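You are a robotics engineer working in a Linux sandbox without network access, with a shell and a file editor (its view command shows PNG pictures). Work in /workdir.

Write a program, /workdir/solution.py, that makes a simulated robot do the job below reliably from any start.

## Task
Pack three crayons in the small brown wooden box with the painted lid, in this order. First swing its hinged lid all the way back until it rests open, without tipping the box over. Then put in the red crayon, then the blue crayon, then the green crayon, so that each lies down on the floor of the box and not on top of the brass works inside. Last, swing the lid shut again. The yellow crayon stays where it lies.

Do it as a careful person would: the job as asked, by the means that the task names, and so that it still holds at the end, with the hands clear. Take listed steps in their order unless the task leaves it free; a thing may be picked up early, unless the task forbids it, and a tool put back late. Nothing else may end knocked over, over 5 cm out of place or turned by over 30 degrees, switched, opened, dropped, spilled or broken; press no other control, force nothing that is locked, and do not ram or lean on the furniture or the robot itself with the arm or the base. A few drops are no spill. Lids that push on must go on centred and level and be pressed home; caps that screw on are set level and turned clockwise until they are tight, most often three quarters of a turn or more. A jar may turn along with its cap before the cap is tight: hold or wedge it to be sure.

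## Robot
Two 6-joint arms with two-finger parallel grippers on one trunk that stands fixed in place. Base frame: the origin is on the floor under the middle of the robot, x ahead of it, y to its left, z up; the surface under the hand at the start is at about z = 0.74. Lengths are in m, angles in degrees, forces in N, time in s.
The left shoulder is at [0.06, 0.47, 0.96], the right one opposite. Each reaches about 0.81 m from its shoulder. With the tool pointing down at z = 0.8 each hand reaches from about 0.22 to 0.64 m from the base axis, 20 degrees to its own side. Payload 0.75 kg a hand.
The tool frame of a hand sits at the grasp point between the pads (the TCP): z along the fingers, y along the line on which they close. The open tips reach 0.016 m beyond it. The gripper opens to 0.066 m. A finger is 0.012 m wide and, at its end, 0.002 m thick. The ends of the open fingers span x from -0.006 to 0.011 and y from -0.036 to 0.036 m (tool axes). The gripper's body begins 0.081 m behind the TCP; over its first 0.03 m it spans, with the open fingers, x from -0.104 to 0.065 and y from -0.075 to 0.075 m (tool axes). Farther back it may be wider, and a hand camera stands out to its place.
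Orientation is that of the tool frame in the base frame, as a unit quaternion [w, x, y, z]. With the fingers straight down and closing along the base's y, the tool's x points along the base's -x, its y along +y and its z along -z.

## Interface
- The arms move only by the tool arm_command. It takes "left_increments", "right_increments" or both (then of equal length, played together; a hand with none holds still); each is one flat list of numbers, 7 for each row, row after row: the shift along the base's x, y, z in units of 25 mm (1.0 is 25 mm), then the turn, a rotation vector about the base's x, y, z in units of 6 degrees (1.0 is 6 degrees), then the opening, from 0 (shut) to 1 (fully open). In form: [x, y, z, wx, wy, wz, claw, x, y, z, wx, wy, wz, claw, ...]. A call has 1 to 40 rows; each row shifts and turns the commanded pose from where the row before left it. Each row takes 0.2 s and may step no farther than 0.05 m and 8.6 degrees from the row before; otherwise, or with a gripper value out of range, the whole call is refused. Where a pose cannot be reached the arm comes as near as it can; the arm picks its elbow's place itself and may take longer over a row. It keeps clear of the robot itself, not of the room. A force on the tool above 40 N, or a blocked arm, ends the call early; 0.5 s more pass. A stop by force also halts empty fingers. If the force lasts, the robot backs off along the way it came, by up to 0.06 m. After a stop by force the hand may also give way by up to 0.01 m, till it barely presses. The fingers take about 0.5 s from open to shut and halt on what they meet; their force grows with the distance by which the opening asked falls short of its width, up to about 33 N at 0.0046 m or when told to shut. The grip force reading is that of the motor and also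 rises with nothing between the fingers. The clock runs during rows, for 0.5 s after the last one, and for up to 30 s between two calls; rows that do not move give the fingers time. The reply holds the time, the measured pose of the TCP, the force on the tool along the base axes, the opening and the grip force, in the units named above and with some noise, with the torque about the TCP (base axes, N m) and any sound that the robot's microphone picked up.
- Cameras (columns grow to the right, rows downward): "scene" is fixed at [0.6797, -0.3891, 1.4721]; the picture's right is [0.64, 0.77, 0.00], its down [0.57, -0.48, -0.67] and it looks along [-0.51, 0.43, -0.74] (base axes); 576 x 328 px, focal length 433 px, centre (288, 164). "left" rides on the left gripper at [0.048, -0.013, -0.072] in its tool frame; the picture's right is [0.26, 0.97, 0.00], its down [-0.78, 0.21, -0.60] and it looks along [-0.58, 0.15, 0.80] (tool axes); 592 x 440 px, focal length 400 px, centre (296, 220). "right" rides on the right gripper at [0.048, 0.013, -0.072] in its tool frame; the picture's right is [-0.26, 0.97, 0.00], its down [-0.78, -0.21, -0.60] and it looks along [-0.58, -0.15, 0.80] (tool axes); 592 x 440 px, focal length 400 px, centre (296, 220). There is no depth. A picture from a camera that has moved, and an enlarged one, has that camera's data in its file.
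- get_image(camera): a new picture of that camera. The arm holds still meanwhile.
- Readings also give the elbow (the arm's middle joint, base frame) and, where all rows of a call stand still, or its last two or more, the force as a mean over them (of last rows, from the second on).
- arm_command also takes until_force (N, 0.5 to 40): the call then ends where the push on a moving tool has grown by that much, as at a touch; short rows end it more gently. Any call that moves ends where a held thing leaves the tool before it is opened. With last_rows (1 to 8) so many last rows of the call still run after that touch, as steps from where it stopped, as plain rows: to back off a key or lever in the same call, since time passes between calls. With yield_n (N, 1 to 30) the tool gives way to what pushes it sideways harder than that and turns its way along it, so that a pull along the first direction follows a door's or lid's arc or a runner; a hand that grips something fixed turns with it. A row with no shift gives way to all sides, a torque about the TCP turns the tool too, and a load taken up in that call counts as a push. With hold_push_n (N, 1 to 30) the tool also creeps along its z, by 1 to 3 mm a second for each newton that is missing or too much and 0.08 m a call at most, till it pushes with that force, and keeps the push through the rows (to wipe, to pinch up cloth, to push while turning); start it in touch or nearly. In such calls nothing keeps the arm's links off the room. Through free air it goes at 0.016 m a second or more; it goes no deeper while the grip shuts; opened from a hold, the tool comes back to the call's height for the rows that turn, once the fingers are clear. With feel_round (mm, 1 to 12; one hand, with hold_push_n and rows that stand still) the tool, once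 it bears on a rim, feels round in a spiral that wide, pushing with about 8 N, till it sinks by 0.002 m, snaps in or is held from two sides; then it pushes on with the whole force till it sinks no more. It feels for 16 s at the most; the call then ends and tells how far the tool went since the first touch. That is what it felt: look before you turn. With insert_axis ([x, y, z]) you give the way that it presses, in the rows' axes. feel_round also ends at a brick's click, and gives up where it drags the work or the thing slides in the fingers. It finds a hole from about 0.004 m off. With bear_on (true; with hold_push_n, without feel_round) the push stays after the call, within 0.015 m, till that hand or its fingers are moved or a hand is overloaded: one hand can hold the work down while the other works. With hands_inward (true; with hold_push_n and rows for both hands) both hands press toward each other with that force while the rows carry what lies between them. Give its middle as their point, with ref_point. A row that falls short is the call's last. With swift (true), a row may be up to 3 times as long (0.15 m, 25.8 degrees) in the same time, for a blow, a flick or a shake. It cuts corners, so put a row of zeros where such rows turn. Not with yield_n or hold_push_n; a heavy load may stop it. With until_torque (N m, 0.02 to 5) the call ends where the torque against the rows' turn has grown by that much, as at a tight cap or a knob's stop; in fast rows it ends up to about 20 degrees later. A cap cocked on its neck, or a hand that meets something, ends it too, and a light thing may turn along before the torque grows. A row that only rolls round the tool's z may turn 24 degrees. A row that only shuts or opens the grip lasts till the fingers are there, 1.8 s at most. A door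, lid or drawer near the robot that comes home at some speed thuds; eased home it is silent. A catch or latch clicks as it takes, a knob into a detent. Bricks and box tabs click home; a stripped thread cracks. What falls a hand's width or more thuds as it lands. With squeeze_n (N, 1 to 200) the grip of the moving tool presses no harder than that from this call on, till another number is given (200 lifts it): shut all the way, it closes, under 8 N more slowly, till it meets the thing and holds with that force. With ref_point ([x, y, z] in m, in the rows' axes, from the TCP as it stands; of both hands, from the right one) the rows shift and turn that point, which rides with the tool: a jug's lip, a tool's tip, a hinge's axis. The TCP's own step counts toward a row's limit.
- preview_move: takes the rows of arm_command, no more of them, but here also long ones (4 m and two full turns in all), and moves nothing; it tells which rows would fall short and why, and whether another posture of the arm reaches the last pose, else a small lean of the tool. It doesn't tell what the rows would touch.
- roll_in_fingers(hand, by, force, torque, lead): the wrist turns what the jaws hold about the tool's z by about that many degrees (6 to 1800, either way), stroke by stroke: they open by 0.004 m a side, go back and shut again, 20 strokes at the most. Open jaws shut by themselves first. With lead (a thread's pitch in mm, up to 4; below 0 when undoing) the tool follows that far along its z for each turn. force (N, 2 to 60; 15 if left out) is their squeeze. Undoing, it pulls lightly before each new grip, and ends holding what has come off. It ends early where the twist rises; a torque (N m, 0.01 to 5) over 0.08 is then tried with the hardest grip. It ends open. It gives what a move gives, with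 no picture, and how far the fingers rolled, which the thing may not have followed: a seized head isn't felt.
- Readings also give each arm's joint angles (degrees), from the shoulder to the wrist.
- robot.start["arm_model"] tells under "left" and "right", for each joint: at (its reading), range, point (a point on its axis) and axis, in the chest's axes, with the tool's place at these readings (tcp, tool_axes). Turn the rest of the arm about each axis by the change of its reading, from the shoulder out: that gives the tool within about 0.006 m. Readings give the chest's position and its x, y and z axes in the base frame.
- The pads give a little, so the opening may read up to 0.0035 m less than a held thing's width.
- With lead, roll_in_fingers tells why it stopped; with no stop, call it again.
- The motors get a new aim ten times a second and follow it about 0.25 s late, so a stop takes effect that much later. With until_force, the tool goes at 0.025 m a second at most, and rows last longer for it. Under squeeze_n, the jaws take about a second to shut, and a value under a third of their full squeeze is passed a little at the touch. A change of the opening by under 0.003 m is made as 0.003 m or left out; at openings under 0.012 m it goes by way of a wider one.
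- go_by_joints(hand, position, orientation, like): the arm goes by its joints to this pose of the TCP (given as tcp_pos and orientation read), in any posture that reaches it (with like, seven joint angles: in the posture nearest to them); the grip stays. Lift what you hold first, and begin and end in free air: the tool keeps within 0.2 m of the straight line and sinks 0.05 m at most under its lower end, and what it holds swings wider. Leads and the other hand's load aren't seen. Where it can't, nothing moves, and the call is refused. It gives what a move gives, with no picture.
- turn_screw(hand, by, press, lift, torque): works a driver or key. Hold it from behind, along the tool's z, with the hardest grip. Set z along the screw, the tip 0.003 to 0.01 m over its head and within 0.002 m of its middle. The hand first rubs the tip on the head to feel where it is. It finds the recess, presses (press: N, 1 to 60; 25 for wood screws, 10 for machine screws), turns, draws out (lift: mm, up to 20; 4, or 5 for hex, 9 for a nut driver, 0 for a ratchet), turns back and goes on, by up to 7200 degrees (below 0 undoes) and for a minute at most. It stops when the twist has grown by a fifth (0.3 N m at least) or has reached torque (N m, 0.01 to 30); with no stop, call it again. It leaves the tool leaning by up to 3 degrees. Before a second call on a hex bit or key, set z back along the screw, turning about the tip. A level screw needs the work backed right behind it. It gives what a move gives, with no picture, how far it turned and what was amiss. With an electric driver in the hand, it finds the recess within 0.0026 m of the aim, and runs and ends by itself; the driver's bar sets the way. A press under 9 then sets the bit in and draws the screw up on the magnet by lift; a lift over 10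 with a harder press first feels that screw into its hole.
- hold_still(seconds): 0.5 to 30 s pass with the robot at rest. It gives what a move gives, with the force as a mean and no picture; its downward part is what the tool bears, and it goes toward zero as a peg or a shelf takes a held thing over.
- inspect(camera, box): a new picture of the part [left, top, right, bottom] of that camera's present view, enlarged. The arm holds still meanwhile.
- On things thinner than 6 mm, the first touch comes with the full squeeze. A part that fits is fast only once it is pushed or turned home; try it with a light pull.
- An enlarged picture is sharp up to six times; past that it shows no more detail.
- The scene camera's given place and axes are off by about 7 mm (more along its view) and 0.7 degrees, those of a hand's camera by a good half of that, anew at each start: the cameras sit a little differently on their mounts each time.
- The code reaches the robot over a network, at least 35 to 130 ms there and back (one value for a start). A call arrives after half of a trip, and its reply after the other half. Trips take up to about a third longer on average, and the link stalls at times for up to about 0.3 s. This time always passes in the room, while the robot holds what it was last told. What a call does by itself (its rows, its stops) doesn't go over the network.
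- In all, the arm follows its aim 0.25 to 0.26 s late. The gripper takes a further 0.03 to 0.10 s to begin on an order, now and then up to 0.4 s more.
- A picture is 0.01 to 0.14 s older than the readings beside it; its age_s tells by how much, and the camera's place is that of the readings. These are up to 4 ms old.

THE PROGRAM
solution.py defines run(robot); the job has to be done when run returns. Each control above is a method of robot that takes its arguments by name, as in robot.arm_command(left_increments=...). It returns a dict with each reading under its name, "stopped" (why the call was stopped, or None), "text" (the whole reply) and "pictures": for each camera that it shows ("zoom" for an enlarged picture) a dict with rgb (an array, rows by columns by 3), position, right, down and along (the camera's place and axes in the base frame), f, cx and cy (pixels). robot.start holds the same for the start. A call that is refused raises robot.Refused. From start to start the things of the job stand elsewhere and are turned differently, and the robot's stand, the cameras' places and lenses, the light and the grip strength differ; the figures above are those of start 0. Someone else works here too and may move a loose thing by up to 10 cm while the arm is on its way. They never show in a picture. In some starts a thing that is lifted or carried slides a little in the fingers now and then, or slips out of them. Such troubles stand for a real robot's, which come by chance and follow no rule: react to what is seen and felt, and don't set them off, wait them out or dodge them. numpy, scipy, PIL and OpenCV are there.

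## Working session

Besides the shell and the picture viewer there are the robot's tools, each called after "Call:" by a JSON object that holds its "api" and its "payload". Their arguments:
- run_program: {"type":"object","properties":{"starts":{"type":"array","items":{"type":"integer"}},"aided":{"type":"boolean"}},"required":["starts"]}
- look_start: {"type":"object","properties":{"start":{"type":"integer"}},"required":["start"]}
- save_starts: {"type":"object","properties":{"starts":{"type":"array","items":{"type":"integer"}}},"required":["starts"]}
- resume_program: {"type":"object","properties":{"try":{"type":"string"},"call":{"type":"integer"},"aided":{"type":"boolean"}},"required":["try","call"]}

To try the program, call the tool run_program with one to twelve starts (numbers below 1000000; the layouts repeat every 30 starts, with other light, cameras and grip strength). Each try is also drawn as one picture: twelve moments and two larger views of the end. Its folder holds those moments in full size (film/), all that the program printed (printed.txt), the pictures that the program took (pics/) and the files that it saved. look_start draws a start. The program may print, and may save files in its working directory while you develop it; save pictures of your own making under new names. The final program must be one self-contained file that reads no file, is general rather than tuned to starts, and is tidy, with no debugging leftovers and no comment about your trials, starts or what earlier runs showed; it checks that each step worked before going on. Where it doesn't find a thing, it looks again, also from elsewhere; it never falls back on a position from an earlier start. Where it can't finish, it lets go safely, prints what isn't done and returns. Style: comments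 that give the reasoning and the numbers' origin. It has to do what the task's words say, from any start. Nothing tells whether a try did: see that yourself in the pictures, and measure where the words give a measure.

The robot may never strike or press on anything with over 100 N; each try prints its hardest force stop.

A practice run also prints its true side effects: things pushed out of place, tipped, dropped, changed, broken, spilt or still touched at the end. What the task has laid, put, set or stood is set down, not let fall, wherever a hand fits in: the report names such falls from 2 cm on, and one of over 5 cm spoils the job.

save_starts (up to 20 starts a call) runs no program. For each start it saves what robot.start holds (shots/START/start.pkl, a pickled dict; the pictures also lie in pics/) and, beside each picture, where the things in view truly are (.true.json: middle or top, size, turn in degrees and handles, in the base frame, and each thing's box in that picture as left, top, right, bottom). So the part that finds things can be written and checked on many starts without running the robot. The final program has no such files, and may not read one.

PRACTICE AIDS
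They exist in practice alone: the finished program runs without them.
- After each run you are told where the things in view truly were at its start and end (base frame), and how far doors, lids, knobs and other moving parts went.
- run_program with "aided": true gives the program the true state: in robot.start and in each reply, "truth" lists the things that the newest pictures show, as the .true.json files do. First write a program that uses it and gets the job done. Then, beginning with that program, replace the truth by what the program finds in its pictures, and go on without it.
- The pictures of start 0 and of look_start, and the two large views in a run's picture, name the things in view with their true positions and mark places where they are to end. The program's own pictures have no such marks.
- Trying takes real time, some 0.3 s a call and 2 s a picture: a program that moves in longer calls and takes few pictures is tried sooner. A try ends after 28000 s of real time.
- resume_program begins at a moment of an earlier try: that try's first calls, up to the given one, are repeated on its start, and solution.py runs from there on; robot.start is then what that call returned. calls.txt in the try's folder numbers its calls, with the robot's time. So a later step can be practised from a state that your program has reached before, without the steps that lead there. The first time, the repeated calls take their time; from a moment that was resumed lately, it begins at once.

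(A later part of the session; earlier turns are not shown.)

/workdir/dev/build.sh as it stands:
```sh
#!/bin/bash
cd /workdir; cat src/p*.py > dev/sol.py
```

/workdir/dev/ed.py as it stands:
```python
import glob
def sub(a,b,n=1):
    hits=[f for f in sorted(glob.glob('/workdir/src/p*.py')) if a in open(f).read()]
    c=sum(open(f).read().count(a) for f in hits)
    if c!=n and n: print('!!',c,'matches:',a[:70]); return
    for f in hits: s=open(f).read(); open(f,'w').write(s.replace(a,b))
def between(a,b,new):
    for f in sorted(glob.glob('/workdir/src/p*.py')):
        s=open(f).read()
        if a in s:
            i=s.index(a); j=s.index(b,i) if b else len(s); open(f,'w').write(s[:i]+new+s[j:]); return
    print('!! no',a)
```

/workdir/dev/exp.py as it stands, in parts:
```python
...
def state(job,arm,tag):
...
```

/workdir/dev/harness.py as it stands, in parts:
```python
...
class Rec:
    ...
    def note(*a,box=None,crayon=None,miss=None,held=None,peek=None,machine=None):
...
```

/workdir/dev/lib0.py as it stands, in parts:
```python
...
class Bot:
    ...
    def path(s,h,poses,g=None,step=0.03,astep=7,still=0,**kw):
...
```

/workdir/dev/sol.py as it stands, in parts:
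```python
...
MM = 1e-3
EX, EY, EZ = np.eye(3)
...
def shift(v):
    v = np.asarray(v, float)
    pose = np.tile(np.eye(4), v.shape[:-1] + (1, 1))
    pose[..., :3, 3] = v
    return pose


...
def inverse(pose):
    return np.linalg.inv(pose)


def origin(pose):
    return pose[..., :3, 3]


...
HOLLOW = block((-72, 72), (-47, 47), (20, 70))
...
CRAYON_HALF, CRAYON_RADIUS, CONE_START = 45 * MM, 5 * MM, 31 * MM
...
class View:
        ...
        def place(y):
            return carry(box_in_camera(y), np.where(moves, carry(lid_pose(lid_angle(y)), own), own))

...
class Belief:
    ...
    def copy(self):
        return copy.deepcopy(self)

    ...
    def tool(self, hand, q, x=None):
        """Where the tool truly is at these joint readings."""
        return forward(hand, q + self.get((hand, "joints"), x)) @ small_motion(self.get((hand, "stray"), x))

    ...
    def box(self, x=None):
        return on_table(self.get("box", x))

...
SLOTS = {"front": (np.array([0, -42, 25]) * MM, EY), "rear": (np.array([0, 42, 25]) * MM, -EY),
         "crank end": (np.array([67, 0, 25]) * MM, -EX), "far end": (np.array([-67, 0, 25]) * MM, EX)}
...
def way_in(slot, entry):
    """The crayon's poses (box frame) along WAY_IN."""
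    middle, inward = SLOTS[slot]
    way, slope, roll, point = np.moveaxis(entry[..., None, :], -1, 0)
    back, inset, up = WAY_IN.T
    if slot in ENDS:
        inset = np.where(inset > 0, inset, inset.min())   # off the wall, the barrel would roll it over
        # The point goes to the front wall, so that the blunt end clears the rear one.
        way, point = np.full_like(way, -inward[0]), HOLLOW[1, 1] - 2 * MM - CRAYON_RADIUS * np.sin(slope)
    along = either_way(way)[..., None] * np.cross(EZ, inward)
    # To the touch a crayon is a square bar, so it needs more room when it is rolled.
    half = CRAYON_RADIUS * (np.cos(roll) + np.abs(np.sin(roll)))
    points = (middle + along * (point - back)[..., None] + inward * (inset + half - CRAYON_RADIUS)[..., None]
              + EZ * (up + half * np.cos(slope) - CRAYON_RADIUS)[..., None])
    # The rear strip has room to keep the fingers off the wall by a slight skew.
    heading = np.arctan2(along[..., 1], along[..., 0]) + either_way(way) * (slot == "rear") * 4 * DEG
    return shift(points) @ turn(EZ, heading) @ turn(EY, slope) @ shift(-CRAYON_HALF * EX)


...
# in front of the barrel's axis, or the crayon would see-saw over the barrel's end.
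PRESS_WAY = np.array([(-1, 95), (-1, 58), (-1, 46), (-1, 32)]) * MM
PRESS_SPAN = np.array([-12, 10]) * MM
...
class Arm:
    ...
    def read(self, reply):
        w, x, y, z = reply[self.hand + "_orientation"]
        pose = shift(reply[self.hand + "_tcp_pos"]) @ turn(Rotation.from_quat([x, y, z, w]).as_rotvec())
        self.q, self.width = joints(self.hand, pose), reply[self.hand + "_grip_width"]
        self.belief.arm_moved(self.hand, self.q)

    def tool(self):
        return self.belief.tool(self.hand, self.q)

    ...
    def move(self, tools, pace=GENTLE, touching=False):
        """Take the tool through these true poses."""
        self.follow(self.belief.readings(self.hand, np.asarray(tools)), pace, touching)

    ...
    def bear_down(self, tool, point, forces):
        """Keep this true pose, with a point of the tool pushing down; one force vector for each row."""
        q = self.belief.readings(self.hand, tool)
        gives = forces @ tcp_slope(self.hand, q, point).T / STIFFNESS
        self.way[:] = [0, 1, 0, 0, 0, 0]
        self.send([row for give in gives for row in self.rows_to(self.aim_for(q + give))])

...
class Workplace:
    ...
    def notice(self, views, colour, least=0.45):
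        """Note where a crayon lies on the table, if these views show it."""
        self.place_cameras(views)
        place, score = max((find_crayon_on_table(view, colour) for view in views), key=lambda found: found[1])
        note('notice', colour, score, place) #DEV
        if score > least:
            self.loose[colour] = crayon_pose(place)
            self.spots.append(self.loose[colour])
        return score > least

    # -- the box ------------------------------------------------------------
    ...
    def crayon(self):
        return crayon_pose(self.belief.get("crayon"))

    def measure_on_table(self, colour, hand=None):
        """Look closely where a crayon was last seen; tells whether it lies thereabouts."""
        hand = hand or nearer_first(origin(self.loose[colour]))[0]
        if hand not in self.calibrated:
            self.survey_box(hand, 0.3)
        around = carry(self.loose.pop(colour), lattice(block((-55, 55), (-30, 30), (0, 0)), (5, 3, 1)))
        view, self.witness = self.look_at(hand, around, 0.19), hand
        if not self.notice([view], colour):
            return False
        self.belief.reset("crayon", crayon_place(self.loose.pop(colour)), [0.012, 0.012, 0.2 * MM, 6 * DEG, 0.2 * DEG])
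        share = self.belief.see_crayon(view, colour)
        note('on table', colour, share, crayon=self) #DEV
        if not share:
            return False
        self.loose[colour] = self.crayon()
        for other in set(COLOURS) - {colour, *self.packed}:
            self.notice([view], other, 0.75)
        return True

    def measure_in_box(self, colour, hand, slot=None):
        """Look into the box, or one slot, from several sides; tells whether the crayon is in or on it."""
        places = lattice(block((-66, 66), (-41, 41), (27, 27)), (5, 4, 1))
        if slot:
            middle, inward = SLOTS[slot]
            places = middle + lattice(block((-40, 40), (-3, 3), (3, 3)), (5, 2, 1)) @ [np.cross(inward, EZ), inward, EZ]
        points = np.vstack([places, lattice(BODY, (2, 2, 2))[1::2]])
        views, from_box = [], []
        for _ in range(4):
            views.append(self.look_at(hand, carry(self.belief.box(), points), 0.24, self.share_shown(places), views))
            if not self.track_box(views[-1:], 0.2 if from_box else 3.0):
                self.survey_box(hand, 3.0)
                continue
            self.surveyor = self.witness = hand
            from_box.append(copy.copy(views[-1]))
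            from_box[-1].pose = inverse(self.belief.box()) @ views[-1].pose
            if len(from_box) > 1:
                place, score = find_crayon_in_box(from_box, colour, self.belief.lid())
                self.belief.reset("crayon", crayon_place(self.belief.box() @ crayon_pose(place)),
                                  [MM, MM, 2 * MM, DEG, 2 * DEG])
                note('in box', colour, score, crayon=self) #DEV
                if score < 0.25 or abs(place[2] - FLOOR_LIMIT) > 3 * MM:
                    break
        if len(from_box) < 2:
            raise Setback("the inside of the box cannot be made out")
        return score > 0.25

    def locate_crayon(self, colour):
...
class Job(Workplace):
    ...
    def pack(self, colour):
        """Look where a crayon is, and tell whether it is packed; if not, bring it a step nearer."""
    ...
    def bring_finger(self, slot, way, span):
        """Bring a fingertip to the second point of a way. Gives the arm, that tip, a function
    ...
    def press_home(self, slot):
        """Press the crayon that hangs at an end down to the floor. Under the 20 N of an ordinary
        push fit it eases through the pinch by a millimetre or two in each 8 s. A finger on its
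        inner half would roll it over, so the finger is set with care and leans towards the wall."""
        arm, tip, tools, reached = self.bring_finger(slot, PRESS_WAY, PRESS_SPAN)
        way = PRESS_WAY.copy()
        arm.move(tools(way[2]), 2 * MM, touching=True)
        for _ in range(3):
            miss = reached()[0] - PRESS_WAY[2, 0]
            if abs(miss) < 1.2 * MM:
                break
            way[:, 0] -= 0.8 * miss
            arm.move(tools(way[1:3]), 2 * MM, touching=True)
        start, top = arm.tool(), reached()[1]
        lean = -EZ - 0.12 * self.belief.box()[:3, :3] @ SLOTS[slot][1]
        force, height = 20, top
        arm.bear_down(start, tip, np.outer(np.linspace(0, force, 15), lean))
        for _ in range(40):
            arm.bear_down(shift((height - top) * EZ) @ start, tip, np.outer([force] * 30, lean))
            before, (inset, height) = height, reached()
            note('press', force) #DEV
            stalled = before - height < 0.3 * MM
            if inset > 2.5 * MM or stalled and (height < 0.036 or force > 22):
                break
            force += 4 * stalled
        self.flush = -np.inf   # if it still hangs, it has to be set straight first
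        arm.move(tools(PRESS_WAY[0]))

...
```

```bash
cd /workdir; ls runs | tail -30; cat dev/n.sh dev/sm.sh
```

```text
027_start10
027_start12
027_start14
027_start17
027_start23
027_start3
028_start23
029_start23
030_start23
031_start23
032_start11
032_start13
032_start15
032_start16
032_start17
032_start23
033_start15
033_start18
033_start19
033_start20
033_start21
033_start22
034_start19
034_start24
034_start25
034_start26
034_start27
034_start28
034_start29
035_start28
#!/bin/bash
# n.sh run [from] [to] : condensed notes
awk -v a=${2:-0} -v b=${3:-99999} '$1>=a && $1<=b' /workdir/runs/$1/notes.txt | grep -v -E "^ *[0-9]+ +(press (left|right)|pinch (left|right)|push (left|right)|snap|far |notice [a-z]+ 0 None)" | sed 's/ inbox / /g' | cut -c1-${W:-175}
#!/bin/bash
for d in /workdir/runs/$1*; do echo "== $(basename $d)"; grep -h machine $d/notes.txt | tail -2 | cut -c5- | tr '\n' ' '; echo; grep -B1 "Done: pack" $d/notes.txt | grep "in box" | sed 's/err.*true/ true/; s/inbox//g; s/in box//; s/ z .*//' | tr '\n' ' '; echo; done
```

```bash
cd /workdir; dev/n.sh 034_start28 145 260 | cut -c1-170
```

```text
147 hover 1 [87.2 154 5 -39.4 -0] err [6.5 -1.6 -0] yaw -0 dip -0/0 true [89 154 5] z [0 11]
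150 down miss [0.1 2 -2.1] 0.2 F [-8.7 20.9 5.9]
151 grip 0.0093 miss [-0.2 2.5 -2] 0.2 F [1.2 -0.4 -0.3]
152 entry 0.476 [0.413 48.4 0.31 47]
154 track scene 1 0.777 box [443 32 134] lid 100.8 /[100] err [-6.7 -2.7] -0.7
156 track scene 1 0.729 box [443 32 134] lid 100.8 /[100] err [-6.6 -2.9] -0.7
157 hold [2.5 -0.3 -3.4 -0.2 5.3] [56.2 4.9 130 -90.1 43] err [9 0.1 2.3] yaw 0 dip 43/48 true [56 8 128] z [91 166]
157 track left 1 0 box [443 32 134] lid 100.8 /[100] err [-6.6 -2.9] -0.7
159 hold [-0 -0.1 0.2 -0 -0.7] [63.7 -1.4 87.7 -89.7 48.7] err [9.2 0.9 1.7] yaw 1 dip 49/53 true [63 2 86] z [47 126]
159 track left 1 0 box [443 32 134] lid 100.8 /[100] err [-6.6 -2.9] -0.7
162   in 0 miss [-0.3 -1.5 3.2] 0.2 F [-19.2 12.7 7.7]
162 inserted box [443 32 134] lid 100.8 /[100] err [-7.3 -2.3] 0.3 [67.6 -10.1 60.7 -90 48.5] err [9.7 0.7 1.7] yaw 0 dip 49/53 true [67 -4 59] z [20 98] miss [-0.3 -1.5 
169 track left 1 1.2 box [441 33 134] lid 100.7 /[100] err [-6 -1.8] -0.1
171 track left 1 1.08 box [442 33 134] lid 100.6 /[100] err [-6.5 -1.7] 0.0
171 in box green 1 [66.2 1.6 43 -89.6 18.8] err [7.5 -3 -0] yaw 0 dip 19/24 true [67 3 43] z [20 67]
173 track scene 1 0.85 box [442 33 134] lid 101.2 /[100] err [-6.6 -2.1] 0.1
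175 track scene 1 0.833 box [442 33 134] lid 101.2 /[100] err [-6.5 -2] 0.1
178   tip [64.7 8.13 51.8]
179   tip [69.6 8.39 52.7]
180   tip [69 7.77 50.2]
180   tip [69 7.77 50.2]
182   tip [70 7.27 45.1]
182 press 20
183   tip [69.3 6.67 45]
183 press 20
184   tip [68.9 6.4 44.7]
184 press 24
185   tip [68.8 6.03 44.3]
185 press 24
186   tip [68.4 5.86 44.2]
186 press 24
189 track left 1 1.14 box [438 36 134] lid 101.1 /[100] err [-9 -2.3] -0.6
191 track left 1 0.847 box [437 37 134] lid 101.0 /[100] err [-7.4 -1.9] -0.6
191 in box green 0.158 [-60.6 31 91.7 -104 16] err [53.8 -40.9 66.7] yaw -107 dip 16/0 true [-1 39 25] z [20 31]
193 notice green -0.0182 [0.326 0.571 0.745 4.35 0]
195 notice green 0.483 [0.209 0.194 0.745 5.68 0]
197 notice green 0.0704 [0.138 0.0916 0.745 2.22 0]
199 notice green 0.409 [0.281 -0.01 0.745 -0.0256 0]
202 notice green -0.0545 [0.426 0.06 0.745 2.5 0]
209 track left 1 1.24 box [436 38 134] lid 100.8 /[100] err [-6.6 -2.4] -0.8
211 track left 1 1.05 box [436 38 134] lid 100.7 /[100] err [-6.9 -2.3] -0.7
211 in box green 0.294 [-73.9 -52.9 81.1 101 -21.8] err [62.9 -45.1 56.1] yaw 101 dip -22/0 true [-5 -42 25] z [20 31]
211 direct green 0.875 left crank end [-0.131 -3.43 -35] 16.7
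214 hover 0 [-73.9 -52.9 81.1 101 -21.8] err [-28.1 -45.1 -6.9] yaw -177 dip -22/25 true [-69 -106 88] z [66 111]
214 ## Setback: the green crayon is not where it was
217 notice green -0.018 [0.326 0.571 0.745 4.36 0]
220 notice green 0.464 [0.34 0.155 0.745 0.236 0]
222 notice green 0.591 [0.359 0.0885 0.745 0.323 0]
222 on table green 0.552 [92.6 21.1 5 -109 0] err [-46.3 76.2 -20] yaw -113 dip 0/0 true [-1 39 25] z [20 31]
222 notice yellow 0.201 [0.37 0.262 0.745 3.35 0]
222 direct green 2.09 left crank end [-0.564 4.03 -35] -19.6
224 relay 1.89 left left [-0.431 4.17 -34.9] -19.5 [0.297 0.16 0.745 -2.4 -0]
227 hover 0 [92.6 21.1 5 -109 0] err [61.7 -2.8 -19] yaw -179 dip 0/49 true [131 54 24] z [13 34]
227 ## Setback: the green crayon is not where it was
231 notice green 0.679 [0.394 0.183 0.745 3.24 0]
231 on table green 0.429 [139 -69.7 5 50.5 -0] err [59.4 -84.2 0] yaw 5 dip -0/0
231 notice yellow 0.155 [0.448 -0.0108 0.745 2.29 0]
231 direct green 0.401 left crank end [-0.784 7.13 -35] 0.091
234 hover 0 [139 -69.7 5 50.5 -0] err [-40.6 6.8 -25] yaw -177 dip -0/31 true [94 -102 30] z [16 44]
234 ## Setback: the green crayon is not where it was
240 track left 2 0.984 box [435 36 136] lid 99.3 /[98.5] err [-8.1 -2.6] -0.2
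244 notice green 0.504 [0.39 0.0513 0.745 0.541 0]
246 notice green 0.719 [0.423 0.0321 0.745 0.899 0]
246 on table green 0 [5.3 10.9 5 -84.3 -0] err [22.2 21.1 -20] yaw -88 dip -0/0 true [-1 39 25] z [20 31]
248 notice green 0.204 [0.438 0.0109 0.745 0.854 0]
250 notice green 0.129 [0.43 0.03 0.745 0.842 0]
258 track left 1 1.23 box [434 37 136] lid 99.4 /[98.5] err [-7 -2.4] -0.1
260 track left 1 0.967 box [433 37 136] lid 99.3 /[98.5] err [-6.3 -1.7] 0.0
260 in box green 1 [14.3 5.5 60.1 -96 28.1] err [6.6 -3.1 2.1] yaw -0 dip 28/24 true [15 6 58] z [34 81]
260 direct green 0.447 left crank end [-0.661 -5.66 -35] -2.35
```

```bash
cd /workdir; for r in 034_start19 034_start24 034_start25 034_start26 034_start27 034_start29 033_start15 033_start18 033_start20 033_start21 033_start22; do echo == $r; awk '/in box/{l=$0} /^ *[0-9]+ press [0-9]/{ if(!p){print l; p=1}; printf "%s ", t; next} /  tip/{t=$3" "$4" "$5} /Done/{if(p)print "\n" l; p=0}' runs/$r/notes.txt | sed 's/err.*true/ true/' | cut -c1-420; done
```

```text
== 034_start19
144 in box green 1 inbox [66.5 -2.5 43.2 -89.5 22.1]  true inbox [66 -3 42] z [20 63]
[68 11.8 49.4] [68.3 12.3 48.7] [68.6 12.8 47.1] [69 13.3 45.2] [69.3 13.5 43.8] [69.3 13.3 41.8] [69.7 13.6 39.6] [69.3 13.3 36.2] [69.5 13 32.9] [69.6 13.6 32.9] 
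170 in box green 1 inbox [66.2 -2.1 27.1 -89.9 0]  true inbox [67 -2 25] z [20 31]
== 034_start24
138 in box green 1 inbox [-66.1 -3.2 42.1 -90.5 20.4]  true inbox [-67 -3 42] z [20 64]
[-67.6 6.82 47.5] [-68 7.33 46.9] [-68 7.22 46.1] [-68.4 7.8 44.9] [-68.6 8.17 43.5] [-68.9 8.11 42.7] [-68.9 8.09 41.3] [-69.3 8.12 39.7] [-69 8.17 38.2] [-69.3 7.86 36.2] [-69.5 7.68 32.6] [-69.6 8.56 32.5] 
168 in box green 1 inbox [-66.6 -1.8 25.9 -90.4 -0.3]  true inbox [-67 -2 25] z [20 31]
== 034_start25
163 in box green 1 inbox [66.6 -3.2 42.9 -89.6 20.4]  true inbox [67 -3 42] z [20 64]
[68.5 7.73 48.2] [68.6 8.21 46.1] [68.3 8.9 43.9] [68.5 9.15 42.2] [68.4 9.35 40.3] [68.1 9.57 38.6] [68.3 10 35.5] [68.1 9.94 31.4] [67.2 9.6 31.2] 
189 in box green 1 inbox [66 -2.2 25.4 -89.8 1.2]  true inbox [65 -3 25] z [20 31]
== 034_start26
179 in box green 1 inbox [-66.8 -1.2 41.8 -90.3 21.3]  true inbox [-67 -2 42] z [20 64]
[-69 1.81 48.8] [-69.1 1.82 47.8] [-69 2.14 46] [-69.4 2.34 44.3] [-69.6 2.4 42.3] [-69.9 2.38 40.5] [-70 2.76 37.9] [-70.2 3.29 31.2] [-70.6 2.83 30.9] [-70.8 2.47 30.9] 
203 in box green 1 inbox [-66.7 -1.6 26.9 -89.8 0.3]  true inbox [-67 -2 25] z [20 31]
== 034_start27
157 in box green 1 inbox [-66.2 -2.9 42.2 -90.7 23.5]  true inbox [-67 -3 42] z [20 63]
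[-68 10.1 48] [-68 10.9 45.9] [-68.2 11.1 44.2] [-68.1 11.4 42.4] [-68.3 11.5 40.7] [-68.5 12 38.8] [-68.5 12.2 36.2] [-68.7 12.1 30.7] [-67.6 12.7 30.7] 
184 in box green 1 inbox [-66.1 -2 25.7 -90.3 1]  true inbox [-66 -2 25] z [20 31]
== 034_start29
136 in box green 1 inbox [-65.9 -2.9 42.6 -90.4 21.6]  true inbox [-67 -3 42] z [20 63]
[-68.8 8.66 47.9] [-68.8 8.67 46.7] [-69 8.8 45.5] [-69.4 8.98 44] [-69.4 8.62 42.5] [-69.5 8.79 41] [-69.5 8.65 39.6] [-69.6 9.02 37.5] [-69.4 9.07 34.1] [-69.2 8.52 31] [-69.6 8.73 31] 
167 in box green 1 inbox [-66.2 -2.2 26.7 -90 -0]  true inbox [-66 -2 25] z [20 31]
== 033_start15
198 in box green 1 inbox [66.7 -2.6 40.2 -89.5 23.2]  true inbox [66 -3 42] z [20 64]
[68.6 10.8 49.3] [68.7 11.2 48] [68.9 11.7 46.7] [69.1 11.8 44.8] [69.1 12 43.4] [69.4 12.7 41.2] [69.4 12.5 39] [69.6 11.6 32.9] [69.3 12.7 32.8] 
223 in box green 1 inbox [66.7 -2.8 26.8 -89 2.3]  true inbox [67 -3 25] z [20 31]
== 033_start18
132 in box green 1 inbox [-66.2 -3.2 42.5 -90.9 21.3]  true inbox [-66 -3 42] z [20 63]
[-68.7 10.1 48.3] [-68.8 10.9 46.6] [-69.1 11.4 44.6] [-69.1 12 43] [-69.4 12.3 41] [-69.6 12.5 38.9] [-69.7 12.3 36.1] [-70 12.1 31.5] [-69.9 13.4 31.4] 
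158 in box green 1 inbox [-65.9 -3.4 28.4 -91.6 2.7]  true inbox [-67 -3 25] z [20 31]
== 033_start20
159 in box green 1 inbox [-66.4 -2.9 42.9 -89.9 20]  true inbox [-67 -3 42] z [20 64]
[-67.8 7 46.3] [-67.7 7.64 44.3] [-67.8 8.18 42.8] [-67.8 8.15 40.6] [-67.9 8.35 39] [-67.8 8.59 37.4] [-67.7 8.93 35.2] [-68.1 8.7 30] [-66.8 8.62 29.8] 
187 in box green 1 inbox [-65.8 -2.2 25.2 -90 1.5]  true inbox [-67 -3 25] z [20 31]
== 033_start21
161 in box green 1 inbox [66.7 -1.9 42.9 -89.6 22.5]  true inbox [66 -2 42] z [20 64]
[69 9.22 49] [68.8 9.42 46.4] [68.6 10.1 44.6] [68.5 10.4 42.7] [68.2 10.9 40.9] [68.4 11 39.1] [68.4 11.5 35.9] [67.5 11.3 32] [67 11.6 31.9] 
186 in box green 1 inbox [66.2 -1.2 24.1 -90.3 1.9]  true inbox [66 -2 25] z [20 31]
== 033_start22
146 in box green 1 inbox [-66 -3.4 41.5 -90.7 18.6]  true inbox [-67 -3 42] z [20 63]
[-67.2 9.56 47] [-67.2 10.7 45.1] [-67.5 11.2 43] [-67.6 11.4 41.6] [-67.6 11.6 39.7] [-67.7 12 38.4] [-67.7 11.9 36.1] [-68.2 11.1 30.2] [-68 12.3 29.6] [-67.8 13.1 29.9] 
172 in box green 1 inbox [-66 -2.2 27.3 -90.5 0.8]  true inbox [-66 -2 25] z [20 31]
```

```bash
cd /workdir; grep -n "def state" -A16 dev/exp.py; cat solution.py | head -40; grep snap runs/034_start28/notes.txt | tr '\n' ' '
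```

```text
4:def state(job,arm,tag):
5-    R=job.robot; R.get_image(camera=arm.hand); T1=R.truth; 
6-    if sum(t['name']=='music box' for t in T1)==0: R.get_image(camera='scene')
7-    B,tilt=harness.tbox(R.truth); b=[t for t in R.truth if t['name']=='music box'][0]
8-    o=f"box {b['centre']} {b['yaw']} {tilt} |"
9-    for t in R.truth:
10-        if t['name']=='wax crayon' and length(origin(B)-t['centre'])<.15:
11-            if not(SKIP and abs(carry(inverse(B),t["centre"])[1])>.035): o+=f" {harness.fmt((carry(inverse(B),t['centre'])/MM).round(1))} yaw {(t['yaw']+90-b['yaw']+180)%360-180:.0f} tilt {t['tilt']} z {harness.fmt((np.array(t['foot_top_z'])-.74)/MM)} |"
12-    if job.held is not None: o+=' believed tip '+harness.fmt((carry(inverse(job.belief.box())@arm.tool()@job.held,CRAYON_HALF*EX)/MM).round(1))
13-    sol.print(tag,*o.split('|'))
14-def at(job,x,y,z,head,slope,roll=0):
15-    return job.belief.box()@gripping(shift(np.array([x,y,z])*MM)@turn(EZ,head*DEG)@turn(EY,slope*DEG)@shift(-CRAYON_HALF*EX),job.held,roll*DEG)
16-def probe1(job):
17-    h='left'; arm=job.arms[h]; H=180
18-    job.approach_box(h,inverse(job.belief.box())@at(job,-20,-3,90,H,35))
19-    job.track_box(job.check_hold(h),.3)
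20-    arm.move(at(job,-20,-3,50,H,35)); arm.settle(at(job,-20,-3,50,H,35)); job.track_box(job.check_hold(h),.3)
import sys; sys.path.insert(0,'/workdir/dev')
import harness
from exp import *
def body(job):
    arm=job.arms['left']; arm.read(job.robot.start); state(job,arm,'start')
    arm.synchronise(); state(job,arm,'sync')
    B=job.belief.box(); T=arm.tool()
    for d in (6,12,18,26):
        arm.move(shift(B[:3,:3]@[-1*MM,-d*MM,0])@T,1*MM,True); state(job,arm,f'fwd {d} '+harness.fmt(carry(inverse(B),origin(arm.tool()))/MM))
    arm.move(shift(0.03*EZ)@arm.tool()); state(job,arm,'up')
def run(robot): harness.run(robot,('034_start28',187),body)
  9 snap swing_lid  13 snap swing_lid  25 snap swing_lid  39 snap swing_lid  44 snap pack  66 snap pack  84 snap put_in  96 snap pack 101 snap pack 110 snap put_in 118 snap pack 118 snap put_in 138 snap pack 152 snap put_in 166 snap pack 187 snap pack 215 snap pack 228 snap pack 235 snap pack 267 snap put_in 279 snap pack 304 snap pack 308 snap swing_lid 318 snap swing_lid 
```

```bash
cd /workdir; cat src/p3_find.py src/p4_belief.py
```

```text
# ---------------------------------------------------------------------------
# Finding things by their colours
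# ---------------------------------------------------------------------------

# Range of hue in degrees and least saturation. In balanced pictures the table's hue
# is 27 to 32 and that of the box 14 to 20, or down to -10 where the window glares on it.
SHADES = {"lacquer": (-30, 23.5, 0.07), "table": (24, 37, 0.2), "brass": (40, 70, 0.12),
          "red": (-22, 10, 0.42), "blue": (198, 250, 0.3), "green": (75, 165, 0.25),
          "yellow": (37, 62, 0.4), "enamel": (165, 215, 0.09)}
TAB_POINTS = lattice(block((-16, 16), (-65, -59), (78, 78)), (6, 2, 1))
MOVED_AT_MOST = np.array([0.11, 0.11, 45 * DEG])   # by the other worker, between two looks


def ramp(x, low, high):
    return np.clip((x - low) / (high - low), 0, 1)


def green_gain(rgb):
    """The gain on green that brings the table's hue to 30 degrees; None if little table shows."""
    red, green, blue = np.moveaxis(rgb[::3, ::3], -1, 0)
    hue = 60 * (green - blue) / np.maximum(red - blue, 1)
    wood = (blue < 0.7 * red) & (blue > 0.25 * red) & (red > 70) & (red < 245) & (np.abs(hue - 32) < 10)
    return np.median((red + blue)[wood] / 2 / green[wood]) if wood.mean() > 0.08 else None


def shade_map(view, name):
    """How much each pixel has that shade, from 0 to 1; "pale" is the log of the least channel."""
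    if name not in view.shades:
        hue, saturation, value = cv2.split(cv2.cvtColor(view.rgb, cv2.COLOR_RGB2HSV))
        if name == "pale":
            shade = np.log(view.rgb.min(-1) + 10)
        elif name == "white":
            shade = ramp(saturation, 0.25, 0.15) * ramp(value, 60, 100)
        else:
            low, high, least = SHADES[name]
            # Wood turns yellower in the shade, where it is also more saturated.
            hue = hue - 13 * (saturation - 0.55) - (low + high) / 2
            shade = (ramp((high - low) / 2 - np.abs((hue + 180) % 360 - 180), -2.5, 2.5)
                     * ramp(saturation, 0.7 * least, 1.3 * least) * ramp(saturation * value, 6, 16))
        view.shades[name] = shade.astype(np.float32)
    return view.shades[name]


def evidence(view, name, points, chance, counts=True):
    """Mean excess of a shade over chance at these points; unseen points say nothing."""
    uv = view.project(points)
    return ((sample(shade_map(view, name), uv) - chance) * (view.shows(uv, 1) & counts)).mean(-1)


def halo(view, poses, name, cuboid, gap):
    """Evidence of a shade just outside a cuboid's silhouette."""
    outer = grown(cuboid, gap)
    points = lattice(outer, (5, 5, 3))
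    points = points[(np.isclose(points, outer[0]) | np.isclose(points, outer[1])).sum(1) >= 2]
    eyes = carry(inverse(poses), origin(view.pose))[:, None]
    return evidence(view, name, carry(poses, points), 0.1, ~blocked_by(grown(cuboid, gap / 3), eyes, points))


def squared(views, heading):
    """The heading near this one that the long level edges in these views share."""
    offsets = [0.0]
    for view in views:
        edges = cv2.Canny(view.rgb.clip(0, 255).astype(np.uint8), 40, 100) * (1 - view.hidden)
        lines = cv2.HoughLinesP(edges, 1, 0.25 * DEG, 40, minLineLength=60, maxLineGap=3)
        for ends in () if lines is None else lines.reshape(-1, 2, 2):
            x, y, _ = np.cross(*view.rays(ends))
            offset = (np.arctan2(y, x) - heading + 45 * DEG) % (90 * DEG) - 45 * DEG
            offsets += [offset] * int(length(ends[1] - ends[0]) / 20) if abs(offset) < 12 * DEG else []
    return heading + np.median(offsets)


def find_machine(views, before=None):
    """The pose of the sewing machine, the one tall thing next to the work, or None."""
    head = lattice(grown(MACHINE_HEAD, -10 * MM), (3, 3, 3))
    white = np.vstack([lattice(block((-82, 82), (-180, 197), (60, 60)), (2, 8, 1)),
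                       lattice(block((-25, 25), (-170, 30), (230, 230)), (2, 4, 1))])

    def score(places):
        poses = on_table(places)
        return sum(evidence(view, "enamel", carry(poses, head), 0.3)
                   - halo(view, poses, "enamel", MACHINE_HEAD, 20 * MM)
                   + 0.5 * evidence(view, "white", carry(poses, white), 0.6)
                   - evidence(view, "table", carry(poses, white), 0)
                   + halo(view, poses, "table", MACHINE_BED, 20 * MM) for view in views)

    place, value = optimise(score, scatter([0.3, -0.8, -np.pi], [0.9, 0.8, np.pi], 8000),
                            [0.04, 0.04, 0.3], rounds=7, keep=40)
    place[2] = squared([view for view in views if view.camera == "scene"], place[2])
    place, _ = optimise(score, place + scatter([-0.03, -0.03, 0], [0.03, 0.03, 0], 300), [0.005, 0.005, 0], 3)
    return on_table(place) if value > 0.55 else before


def box_score(view, poses, lid_angle):
    """How much a picture looks like the box in each of these poses: about 0.7 at best."""
    walls = lattice(grown(BODY, -6 * MM), (5, 4, 2))
    walls = walls[(np.abs(walls[:, :2]) > 0.8 * BODY[1, :2]).any(1)]
    plain = np.vstack([lattice(block((-72, 72), (-47, -36), (80, 80)), (6, 2, 1)),
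                       lattice(block((-8, 22), (-15, 47), (80, 80)), (2, 4, 1))])
    flowers = np.array([(-60, 37, 81), (-72, 15, 81), (-60, -8, 81), (-37, 28, 81), (-50, 3, 81)]) * MM
    lids, shut = poses @ lid_pose(lid_angle), lid_angle < 20 * DEG
    wood = np.concatenate([carry(poses, walls), carry(lids, plain)], axis=1)
    around = np.array([BODY[0], LID[1]]) if shut else BODY
    marks = (-evidence(view, "lacquer", carry(lids, flowers), 0.5) if shut
             else evidence(view, "brass", carry(poses, BARREL_AXIS + along_crayon(range(-40, 41, 20))), 0.2))
    body = (evidence(view, "lacquer", wood, 0.25) - 0.4 * evidence(view, "red", wood, 0)
            + 0.3 * evidence(view, "white", carry(lids, plain), 0)   # glare can bleach the whole lid
            - halo(view, poses, "lacquer", around, 12 * MM))
    return body + ramp(body, 0, 0.2) * (0.2 * halo(view, poses, "table", around, 12 * MM) + 0.15 * marks
                                        + 0.2 * evidence(view, "brass", carry(lids, TAB_POINTS), 0.3))


def metal_score(view, box, lid_angle):
    """How well tab, barrel and comb show just where they should; from about -1 to 2. The
    outline alone is much the same with the lid shut as with the lid gone."""
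    eye, lid = carry(inverse(box), origin(view.pose)), lid_pose(lid_angle)
    lid_eye = carry(inverse(lid), eye)
    total = evidence(view, "brass", carry(box @ lid, TAB_POINTS), 0.3, ~blocked_by(LID, lid_eye, TAB_POINTS))
    for name, middle in (("brass", BARREL_AXIS + BARREL_RADIUS * EZ), ("white", [0, -30 * MM, COMB[1, 2]])):
        points = middle + MM * EZ + along_crayon(range(-40, 41, 10))
        covered = blocked_by(grown(LID, -4 * MM), lid_eye, carry(inverse(lid), points))
        total += (evidence(view, name, carry(box, points), 0.3, seen_inside_box(eye, lid_angle, points))
                  - evidence(view, name, carry(box, points), 0, covered))
    return total


def find_box(views, lid_angle, near=None):
    """The box's most likely x, y and turn, within the arms' reach or near a place, and its score."""
    def score(places):
        return sum(box_score(view, on_table(places), lid_angle) for view in views)

    middle, half = ([0.5, 0, 0], np.array([0.3, 0.5, np.pi])) if near is None else (near, MOVED_AT_MOST)
    bounds = middle - half, middle + half
    place, _ = optimise(score, scatter(*bounds, 4000), [0.02, 0.02, 0.4], 2, bounds)
    crowd = place + scatter([-0.035, -0.035, -half[2]], [0.035, 0.035, half[2]], 3000)
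    return optimise(score, crowd, [0.006, 0.006, 0.12], keep=40)


def crayon_score(view, colour, poses, seen=None):
    """How much a picture looks like a crayon in each of these poses: 1 at best, 0 if unseen."""
    wax = along_crayon([-42, -37, -13, -6, 1, 8, 15, 22, 29, 35, 40])
    band = along_crayon([-28, -25, -22])
    axis = carry(poses, np.vstack([wax, band, along_crayon([-53, -60, 52, 59])]))
    across = unit(np.cross(poses[:, :3, 0], origin(poses) - origin(view.pose)))[:, None]
    flanks = [axis[:, 1:12:2] + side * 11 * MM * across for side in (-1, 1)]
    points = np.concatenate([axis, *flanks], axis=1)
    uv = view.project(points)
    shown = view.shows(uv, 1) & (seen(points) if seen else True)
    shade, pale = sample(shade_map(view, colour), uv), sample(shade_map(view, "pale"), uv)
    on_wax, on_band, outside = slice(0, 11), slice(11, 14), slice(14, None)
    wax_pale = (pale * shown)[:, on_wax].sum(1) / np.maximum(shown[:, on_wax].sum(1), 1)
    paper = ramp(pale[:, on_band] - wax_pale[:, None], 0.2, 1.0) * (1 - 0.5 * shade[:, on_band])
    coloured = ((shade - 0.35) * shown)[:, on_wax].mean(1)
    return (coloured + np.clip(coloured, 0, 0.5) * ((paper - 0.3) * shown[:, on_band]).mean(1)
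            - 0.8 * (shade * shown)[:, outside].mean(1))


def find_crayon_on_table(view, colour):
    """The place (as for crayon_pose) and score of the best match within the arms' reach."""
    rows, columns = np.nonzero((shade_map(view, colour) > 0.5) & (view.hidden == 0))
    spots = view.at_height(np.stack([columns, rows], axis=1), TABLE_Z + CRAYON_RADIUS)
    spots = spots[distance_to(block((150, 800), (-600, 600), (0, 1000)), spots) < 0]
    if len(spots) < 8:
        return None, 0.0
    # One seed for each 6 mm of table, so that a near blotch cannot crowd out a far crayon.
    spots = spots[np.unique(np.rint(spots / (6 * MM)), axis=0, return_index=True)[1]]
    spots = spots[::1 + len(spots) // 1200]
    seeds = np.array([[*spot, heading, 0] for spot in spots for heading in np.arange(24) * 15 * DEG])
    around = lattice(block((-40, 40), (-20, 20), (-5, -5)), (4, 2, 1))

    def score(places):
        # The cloth's flowers and leaves have the crayons' colours too, but no table around them.
        poses = crayon_pose(places)
        return crayon_score(view, colour, poses) + 0.4 * evidence(view, "table", carry(poses, around), 1)

    return optimise(score, seeds, [4 * MM, 4 * MM, 0, 7 * DEG, 0], keep=60)


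def find_crayon_in_box(views, colour, lid_angle):
    """The same for a crayon lying or leaning anywhere in the box, with all poses in the box frame."""
    def seen(view):
        return lambda points: seen_inside_box(origin(view.pose), lid_angle, points)

    def score(places):
        poses = crayon_pose(places)
        sunk = np.maximum(3 * MM - distance_to_box(carry(poses, along_crayon([-38, -12, 12, 34]))), 0).max(1)
        return np.mean([crayon_score(view, colour, poses, seen(view)) for view in views], axis=0) - 40 * sunk

    def outline(view):
        return rigid_outline(view, lambda x: inverse(view.pose) @ crayon_pose(x), lambda eye: crayon_edges(colour, eye),
                             lambda x, points: seen(view)(carry(crayon_pose(x), points)))

    lying = [[*middle, np.arctan2(*inward[:2]) + way, 0] for middle, inward in SLOTS.values() for way in (0, np.pi)]
    spread = np.array([14 * MM, 7 * MM, 5 * MM, 5 * DEG, 2 * DEG])
    crowds = (np.vstack([place + scatter(-spread * [1, 1, 0, 1, 1], spread, 250) for place in lying]),
              scatter([-0.07, -0.05, 0.025, -np.pi, -0.8], [0.07, 0.05, 0.078, np.pi, 0.8], 20000))
    place, value = max((optimise(score, crowd, [4 * MM, 4 * MM, 4 * MM, 8 * DEG, 8 * DEG], 7, keep=50)
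                        for crowd in crowds), key=lambda found: found[1])
    # Colour alone leaves the height open by a centimetre; the edges in all views settle it.
    for order in (views, views[::-1]):
        cov = np.diag(np.square([3 * MM, 3 * MM, 8 * MM, 3 * DEG, 10 * DEG]))
        for view in order:
            *fitted, share, count = fit_outline(view, outline(view), place, cov, 0.6 * MM)
            if share > 0.4 and count >= 10 and score(fitted[0][None])[0] > 0.5 * value:
                place, cov = fitted
    return place, value


def find_crayon_in_hand(view, mount, colour, held):
    """The pose (tool frame) of a crayon that was held like this and may since have slid or swivelled
    between the pads. The camera sees a swivel only faintly, so one is searched for only
    if the paper band has shifted."""
    pivot = shift(carry(inverse(held), FINGER_END.mean(0)) * EX)
    spread = np.diag(np.square([5 * MM, 0.4 * MM, 1.5 * MM, 0.6 * DEG, 3 * DEG]))

    def pose(x):
        return held @ pivot @ crayon_pose(x * [0, 0, 1, 1, 1]) @ inverse(pivot) @ shift(x[:3] * [1, 1, 0])

    def fit(slide, swivel):
        x, _, share, _ = fit_outline(view, outline, np.array([slide * MM, 0, 0, 0, swivel * DEG]), spread, 0.2 * MM)
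        return share - 0.002 * abs(swivel), x

    outline = rigid_outline(view, lambda x: inverse(mount) @ pose(x), lambda eye: crayon_edges(colour, eye))
    share, x = fit(0, 0)
    if share < 0.55 or abs(x[0]) > 1.3 * MM:
        share, x = max((fit(slide, swivel) for slide in (-15, 0, 15) for swivel in range(-40, 41, 8)), key=first)
    return pose(x) if share > 0.4 else held


# ---------------------------------------------------------------------------
# One Kalman estimate of the cameras' and arms' errors and of where things are
# ---------------------------------------------------------------------------

# What is left of an arm's error after constant joint offsets; it fades over
# about this much joint travel.
STRAY = np.array([1.5 * MM] * 3 + [0.35 * DEG] * 3)
STRAY_TRAVEL = 60 * DEG
BOX_GUESS = [0.02, 0.02, 8 * DEG]   # how far off a search by colour may be


class Belief:
    def __init__(self):
        # The spreads are those that the robot's description gives.
        spreads = {"scene": [7 * MM, 7 * MM, 12 * MM] + [0.6 * DEG] * 3,
                   "box": [0] * 3, "lid": [0], "crayon": [0] * 5}
        for hand in HANDS:
            spreads[hand, "mount"] = [4 * MM] * 3 + [0.35 * DEG] * 3
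            spreads[hand, "joints"] = np.array([1, 1, 1.2, 2.5, 2.5, 3]) * DEG
            spreads[hand, "stray"] = STRAY
        ends = np.cumsum([len(spread) for spread in spreads.values()])
        self.part = {name: slice(end - len(spreads[name]), end) for name, end in zip(spreads, ends)}
        self.mean = np.zeros(ends[-1])
        self.cov = np.diag(np.concatenate(list(spreads.values())) ** 2)
        self.last_q = {}
        # The joints' errors tilt the hand by degrees, but leave the fingertips within millimetres.
        for hand in HANDS:
            part = self.part[hand, "joints"]
            slope = tcp_slope(hand, joints(hand, shift([0.4, SHOULDER[hand][1] / 4, 0.9]) @ DOWN)) / (8 * MM)
            self.cov[part, part] = np.linalg.inv(np.linalg.inv(self.cov[part, part]) + slope @ slope.T)

    def get(self, name, x=None):
        return (self.mean if x is None else x)[self.part[name]]

    def reset(self, name, value, spread):
        part = self.part[name]
        self.mean[part], self.cov[part], self.cov[:, part] = value, 0, 0
        self.loosen(name, spread)

    def loosen(self, name, spread):
        self.cov[self.part[name], self.part[name]] += np.diag(np.square(spread))

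    def forget(self, name):
        """Go back to what was known of this part at the start."""
        part = self.part[name]
        self.reset(name, 0, 0 * self.mean[part])
        self.cov[part, part] = Belief().cov[part, part]

    def copy(self):
        return copy.deepcopy(self)

    def adopt(self, other):
        self.mean, self.cov = other.mean, other.cov

    def arm_moved(self, hand, q):
        kept = np.exp(-length(q - self.last_q.get(hand, q)) / STRAY_TRAVEL)
        part, self.last_q[hand] = self.part[hand, "stray"], q
        self.mean[part] *= kept
        self.cov[part] *= kept
        self.cov[:, part] *= kept
        self.loosen((hand, "stray"), STRAY * np.sqrt(1 - kept ** 2))

    def tool(self, hand, q, x=None):
        """Where the tool truly is at these joint readings."""
        return forward(hand, q + self.get((hand, "joints"), x)) @ small_motion(self.get((hand, "stray"), x))

    def readings(self, hand, tool):
        """The joint readings at which the tool truly is in this pose."""
        stray = small_motion(self.get((hand, "stray")))
        return joints(hand, tool @ inverse(stray)) - self.get((hand, "joints"))

    def mount(self, hand, x=None):
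        return nominal_mount(hand) @ small_motion(self.get((hand, "mount"), x))

    def camera(self, view, x=None):
        if view.camera == "scene":
            return view.stated @ small_motion(self.get("scene", x))
        return self.tool(view.camera, view.q, x) @ self.mount(view.camera, x)

    def box(self, x=None):
        return on_table(self.get("box", x))

    def lid(self, x=None):
        return self.get("lid", x)[0]

    def absorb(self, view, outline, tolerance=0.3 * MM, least=0.5):
        """Update from a picture if enough of the outline fits; gives the share that does."""
        mean, cov, share, count = fit_outline(view, outline, self.mean, self.cov, tolerance)
        if share < least or count < 15:
            return 0.0
        self.mean, self.cov = mean, cov
        return share

    def see_fingers(self, view):
        outline = rigid_outline(view, lambda x: inverse(self.mount(view.camera, x)), finger_edges)
        return self.absorb(view, outline, 0.05 * MM, 0.6)

    def see_box(self, view):
        return self.absorb(view, box_outline(view, lambda x: inverse(self.camera(view, x)) @ self.box(x),
                                             self.lid), 0.45 * MM)

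    def see_crayon(self, view, colour, frame=lambda x: np.eye(4), seen=None):
        """The crayon's place counts in the given frame; seen tells which base points show."""
        def pose(x):
            return frame(x) @ crayon_pose(self.get("crayon", x))

        return self.absorb(view, rigid_outline(
            view, lambda x: inverse(self.camera(view, x)) @ pose(x), lambda eye: crayon_edges(colour, eye),
            lambda x, points: seen(carry(pose(x), points)) if seen else True), 0.4 * MM, 0.4)


def mask_fingers(view, mount, opening):
    for finger in both_fingers(np.vstack([FINGER_END, FINGER_WAIST, FINGER_ROOT]), opening):
        view.hide(carry(inverse(mount), finger), 3)


def mask_robot(view, postures, machine):
    """Mark what the deck, the arms (hand: joint angles) and the sewing machine cover in a scene picture."""
    to_camera, cube = inverse(view.pose), corners(block((-1, 1), (-1, 1), (-1, 1))) / MM

    def cover(points):
        local = carry(to_camera, points)
        if (local[:, 2] > 0.05).any():
            view.hide(local[local[:, 2] > 0.05], 2)

    cover(lattice(DECK, (8, 20, 2)))
    if machine is not None:
        cover(carry(machine, corners(grown(MACHINE_HEAD, -10 * MM))))
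    for hand, q in postures.items():
        tool = forward(hand, q)
        for finger in both_fingers(np.vstack([FINGER_END, FINGER_ROOT]), FULL_OPENING):
            cover(carry(tool, np.vstack([finger, finger * [1, 0, 1]])))
        for *centre, radius in gripper_spheres(hand):
            cover(carry(tool, centre + 0.85 * radius * cube))
        for end in (SHOULDER[hand], carry(tool, -WRIST_TO_TCP * EZ)):
            cover(np.vstack([spot + 25 * MM * cube for spot in np.linspace(end, elbow(hand, q), 6)]))
```

```bash
cd /workdir; cat > dev/t_thr.py <<'E'
import glob,re,sys,numpy as np
good=[];bad=[];ib=[]
for f in sorted(glob.glob('/workdir/runs/0[23]*/notes.txt')):
    if int(f.split('/')[-2][:3])<27: continue
    L=open(f).read().split('\n')
    for a,b in zip(L,L[1:]):
        m=re.match(r'\s*\d+ on table (\w+) ([\d.]+) .*err \[([^\]]*)\]',b)
        if m:
            e=np.linalg.norm([float(x) for x in m[3].split()]); s=float(a.split()[3])
            (good if e<25 else bad).append((round(s,2),round(float(m[2]),2),m[1][0]))
        m=re.match(r'\s*\d+ in box (\w+) ([-\d.]+) .*err \[([^\]]*)\]',b)
        if m: ib.append((round(float(m[2]),2),int(np.linalg.norm([float(x) for x in m[3].split()]))))
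print(len(good),sorted(good)[:8],sorted(good,key=lambda g:g[1])[:8]); print(bad); print(len(ib),sorted(ib)[:16])
E
python dev/t_thr.py; grep -h " hold " runs/03[234]*/notes.txt | awk '{print $3,$4,$5,$6,$7}' | tr -d '[]' | awk '{if ($1>1.3||$1<-1.3||$5>3||$5<-3) print}' | wc -l; grep -H " hold " runs/03[234]*/notes.txt | tr -d '[]' | sed 's/runs.//; s/.notes.txt: */ /' | awk '{if ($4>1.3||$4<-1.3||$8>3||$8<-3) print $1,$2,$4,$5,$6,$7,$8,$21,$22}'
```

```text
131 [(0.94, 0.91, 'b'), (0.96, 0.95, 'b'), (0.96, 0.99, 'g'), (0.98, 0.94, 'g'), (0.99, 0.63, 'b'), (0.99, 0.85, 'g'), (0.99, 0.99, 'g'), (1.0, 0.65, 'b')] [(0.99, 0.63, 'b'), (1.0, 0.65, 'b'), (1.0, 0.65, 'b'), (1.0, 0.68, 'b'), (1.0, 0.68, 'r'), (1.0, 0.68, 'b'), (1.0, 0.72, 'b'), (1.0, 0.73, 'r')]
[(0.59, 0.55, 'g'), (0.68, 0.43, 'g'), (0.72, 0.0, 'g')]
135 [(0.0, 8), (0.0, 91), (0.0, 92), (0.0, 111), (0.16, 94), (0.29, 90), (0.29, 95), (0.9, 2), (0.92, 2), (0.93, 19), (0.95, 3), (0.96, 10), (0.97, 3), (0.97, 5), (0.97, 6), (0.97, 7)]
11
032_start23 86 2.7 0.3 13.1 0.2 -16.7 dip 57/73
033_start15 72 -2.9 0.2 4.1 0.1 -7.4 dip 48/55
033_start15 101 0.8 -0.1 2.9 -0.1 -7.9 dip 58/57
033_start21 93 0.4 -0.2 1.2 -0.1 -3.3 dip 49/51
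033_start21 146 1.2 -0 1.1 0.1 -3.5 dip 49/51
033_start22 132 1.5 0 -2.6 -0 0.8 dip 45/46
034_start19 101 -0.5 -0.4 1.6 -0.2 -4.3 dip 27/43
034_start27 145 -1.8 0.1 -1.1 0.5 -0.4 dip 46/46
034_start28 115 -2.1 0.4 -0.8 0.2 -1.2 dip 45/44
034_start28 157 2.5 -0.3 -3.4 -0.2 5.3 dip 43/48
034_start28 272 0.7 0.1 -1.4 0 4 dip 45/45
```

```bash
cd /workdir/dev; cat > e1.py <<'E'
from ed import *
sub('''        # The point goes to the front wall, so that the blunt end clears the rear one.
        way, point = np.full_like(way, -inward[0]), HOLLOW[1, 1] - 2 * MM - CRAYON_RADIUS * np.sin(slope)''',
'''        # The point goes right up to the front wall, so that the blunt end clears the rear one.
        way, point = np.full_like(way, -inward[0]), HOLLOW[1, 1] + 1.5 * MM - CRAYON_RADIUS * np.sin(slope)''')
sub("PRESS_WAY = np.array([(-1, 95), (-1, 58), (-1, 46), (-1, 32)]) * MM","PRESS_WAY = np.array([(-0.7, 95), (-0.7, 58), (-0.7, 46), (-0.7, 32)]) * MM")
between('''        start, top = arm.tool(), reached()[1]
''','''        self.flush = -np.inf''','''        start, (inset, top) = arm.tool(), reached()
        height, inward = top, self.belief.box()[:3, :3] @ SLOTS[slot][1]
        for forces in [np.linspace(0, 20, 15)] + [[20] * 25] * 40:
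            lean = np.clip(0.05 + 0.08 * (inset - PRESS_WAY[2, 0]) / MM, -0.12, 0.15)
            arm.bear_down(shift((height - top) * EZ) @ start, tip, np.outer(forces, -EZ - lean * inward))
            before, (inset, height) = height, reached()
            note('press', 20) #DEV
            if inset > 2.5 * MM or forces[0] and before - height < 0.25 * MM:
                break
''')
sub('''        arm, tip, tools, reached = self.bring_finger(slot, PRESS_WAY, PRESS_SPAN)
        way = PRESS_WAY.copy()
        arm.move(tools(way[2]), 2 * MM, touching=True)
''','''        too_far_back = origin(inverse(self.belief.box()) @ self.crayon())[1] > -0.5 * MM
        arm, tip, tools, reached = self.bring_finger(slot, PRESS_WAY, PRESS_SPAN)
        way = PRESS_WAY.copy()
        if too_far_back:
            # Its blunt end would jam on the rear wall, so it is first stroked down its slope to the front one.
            stroke = shift(self.belief.box()[:3, :3] @ [0, -12 * MM, -5 * MM]) @ tools(way[[2, 1]] - [0, 2 * MM])
            arm.move([tools(way[2] - [0, 2 * MM]), *stroke, tools(way[1])], MM, touching=True)
            note('stroked', peek=self, held=(self, arm)) if 0 else getattr(self, 'spy', lambda *a: 0)(arm) #DEV
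        arm.move(tools(way[2]), 2 * MM, touching=True)
''')
sub('''        if not self.notice([view], colour):
            return False
''','''        score = self.notice([view], colour)
        if not score:
            return False
''')
sub('''        if not share:
            return False
        self.loose[colour] = self.crayon()''','''        if not share or score + share < 1.3:   # each is near 1 for a crayon, and near 0.5 for a printed leaf
            return False
        self.loose[colour] = self.crayon()''')
sub('''"""Note where a crayon lies on the table, if these views show it."""''','''"""Note where a crayon lies on the table, if these views show it; gives its score, or else 0."""''')
sub("        return score > least\n","        return score * (score > least)\n")
sub("if score < 0.25 or abs(place[2]","if score < 0.42 or abs(place[2]")
sub("        return score > 0.25\n","        return score > 0.42\n")
E
python e1.py; ./build.sh; cd ..; cat > solution.py <<'E'
import sys; sys.path.insert(0,'/workdir/dev')
import harness
from exp import *
def body(job):
    sol.Job.spy=lambda job,arm: state(job,arm,'stroked')
    job.pack('green'); state(job,job.arms['left'],'after')
def run(robot): harness.run(robot,('034_start28',166),body)
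E
```

```text
(no output)
```

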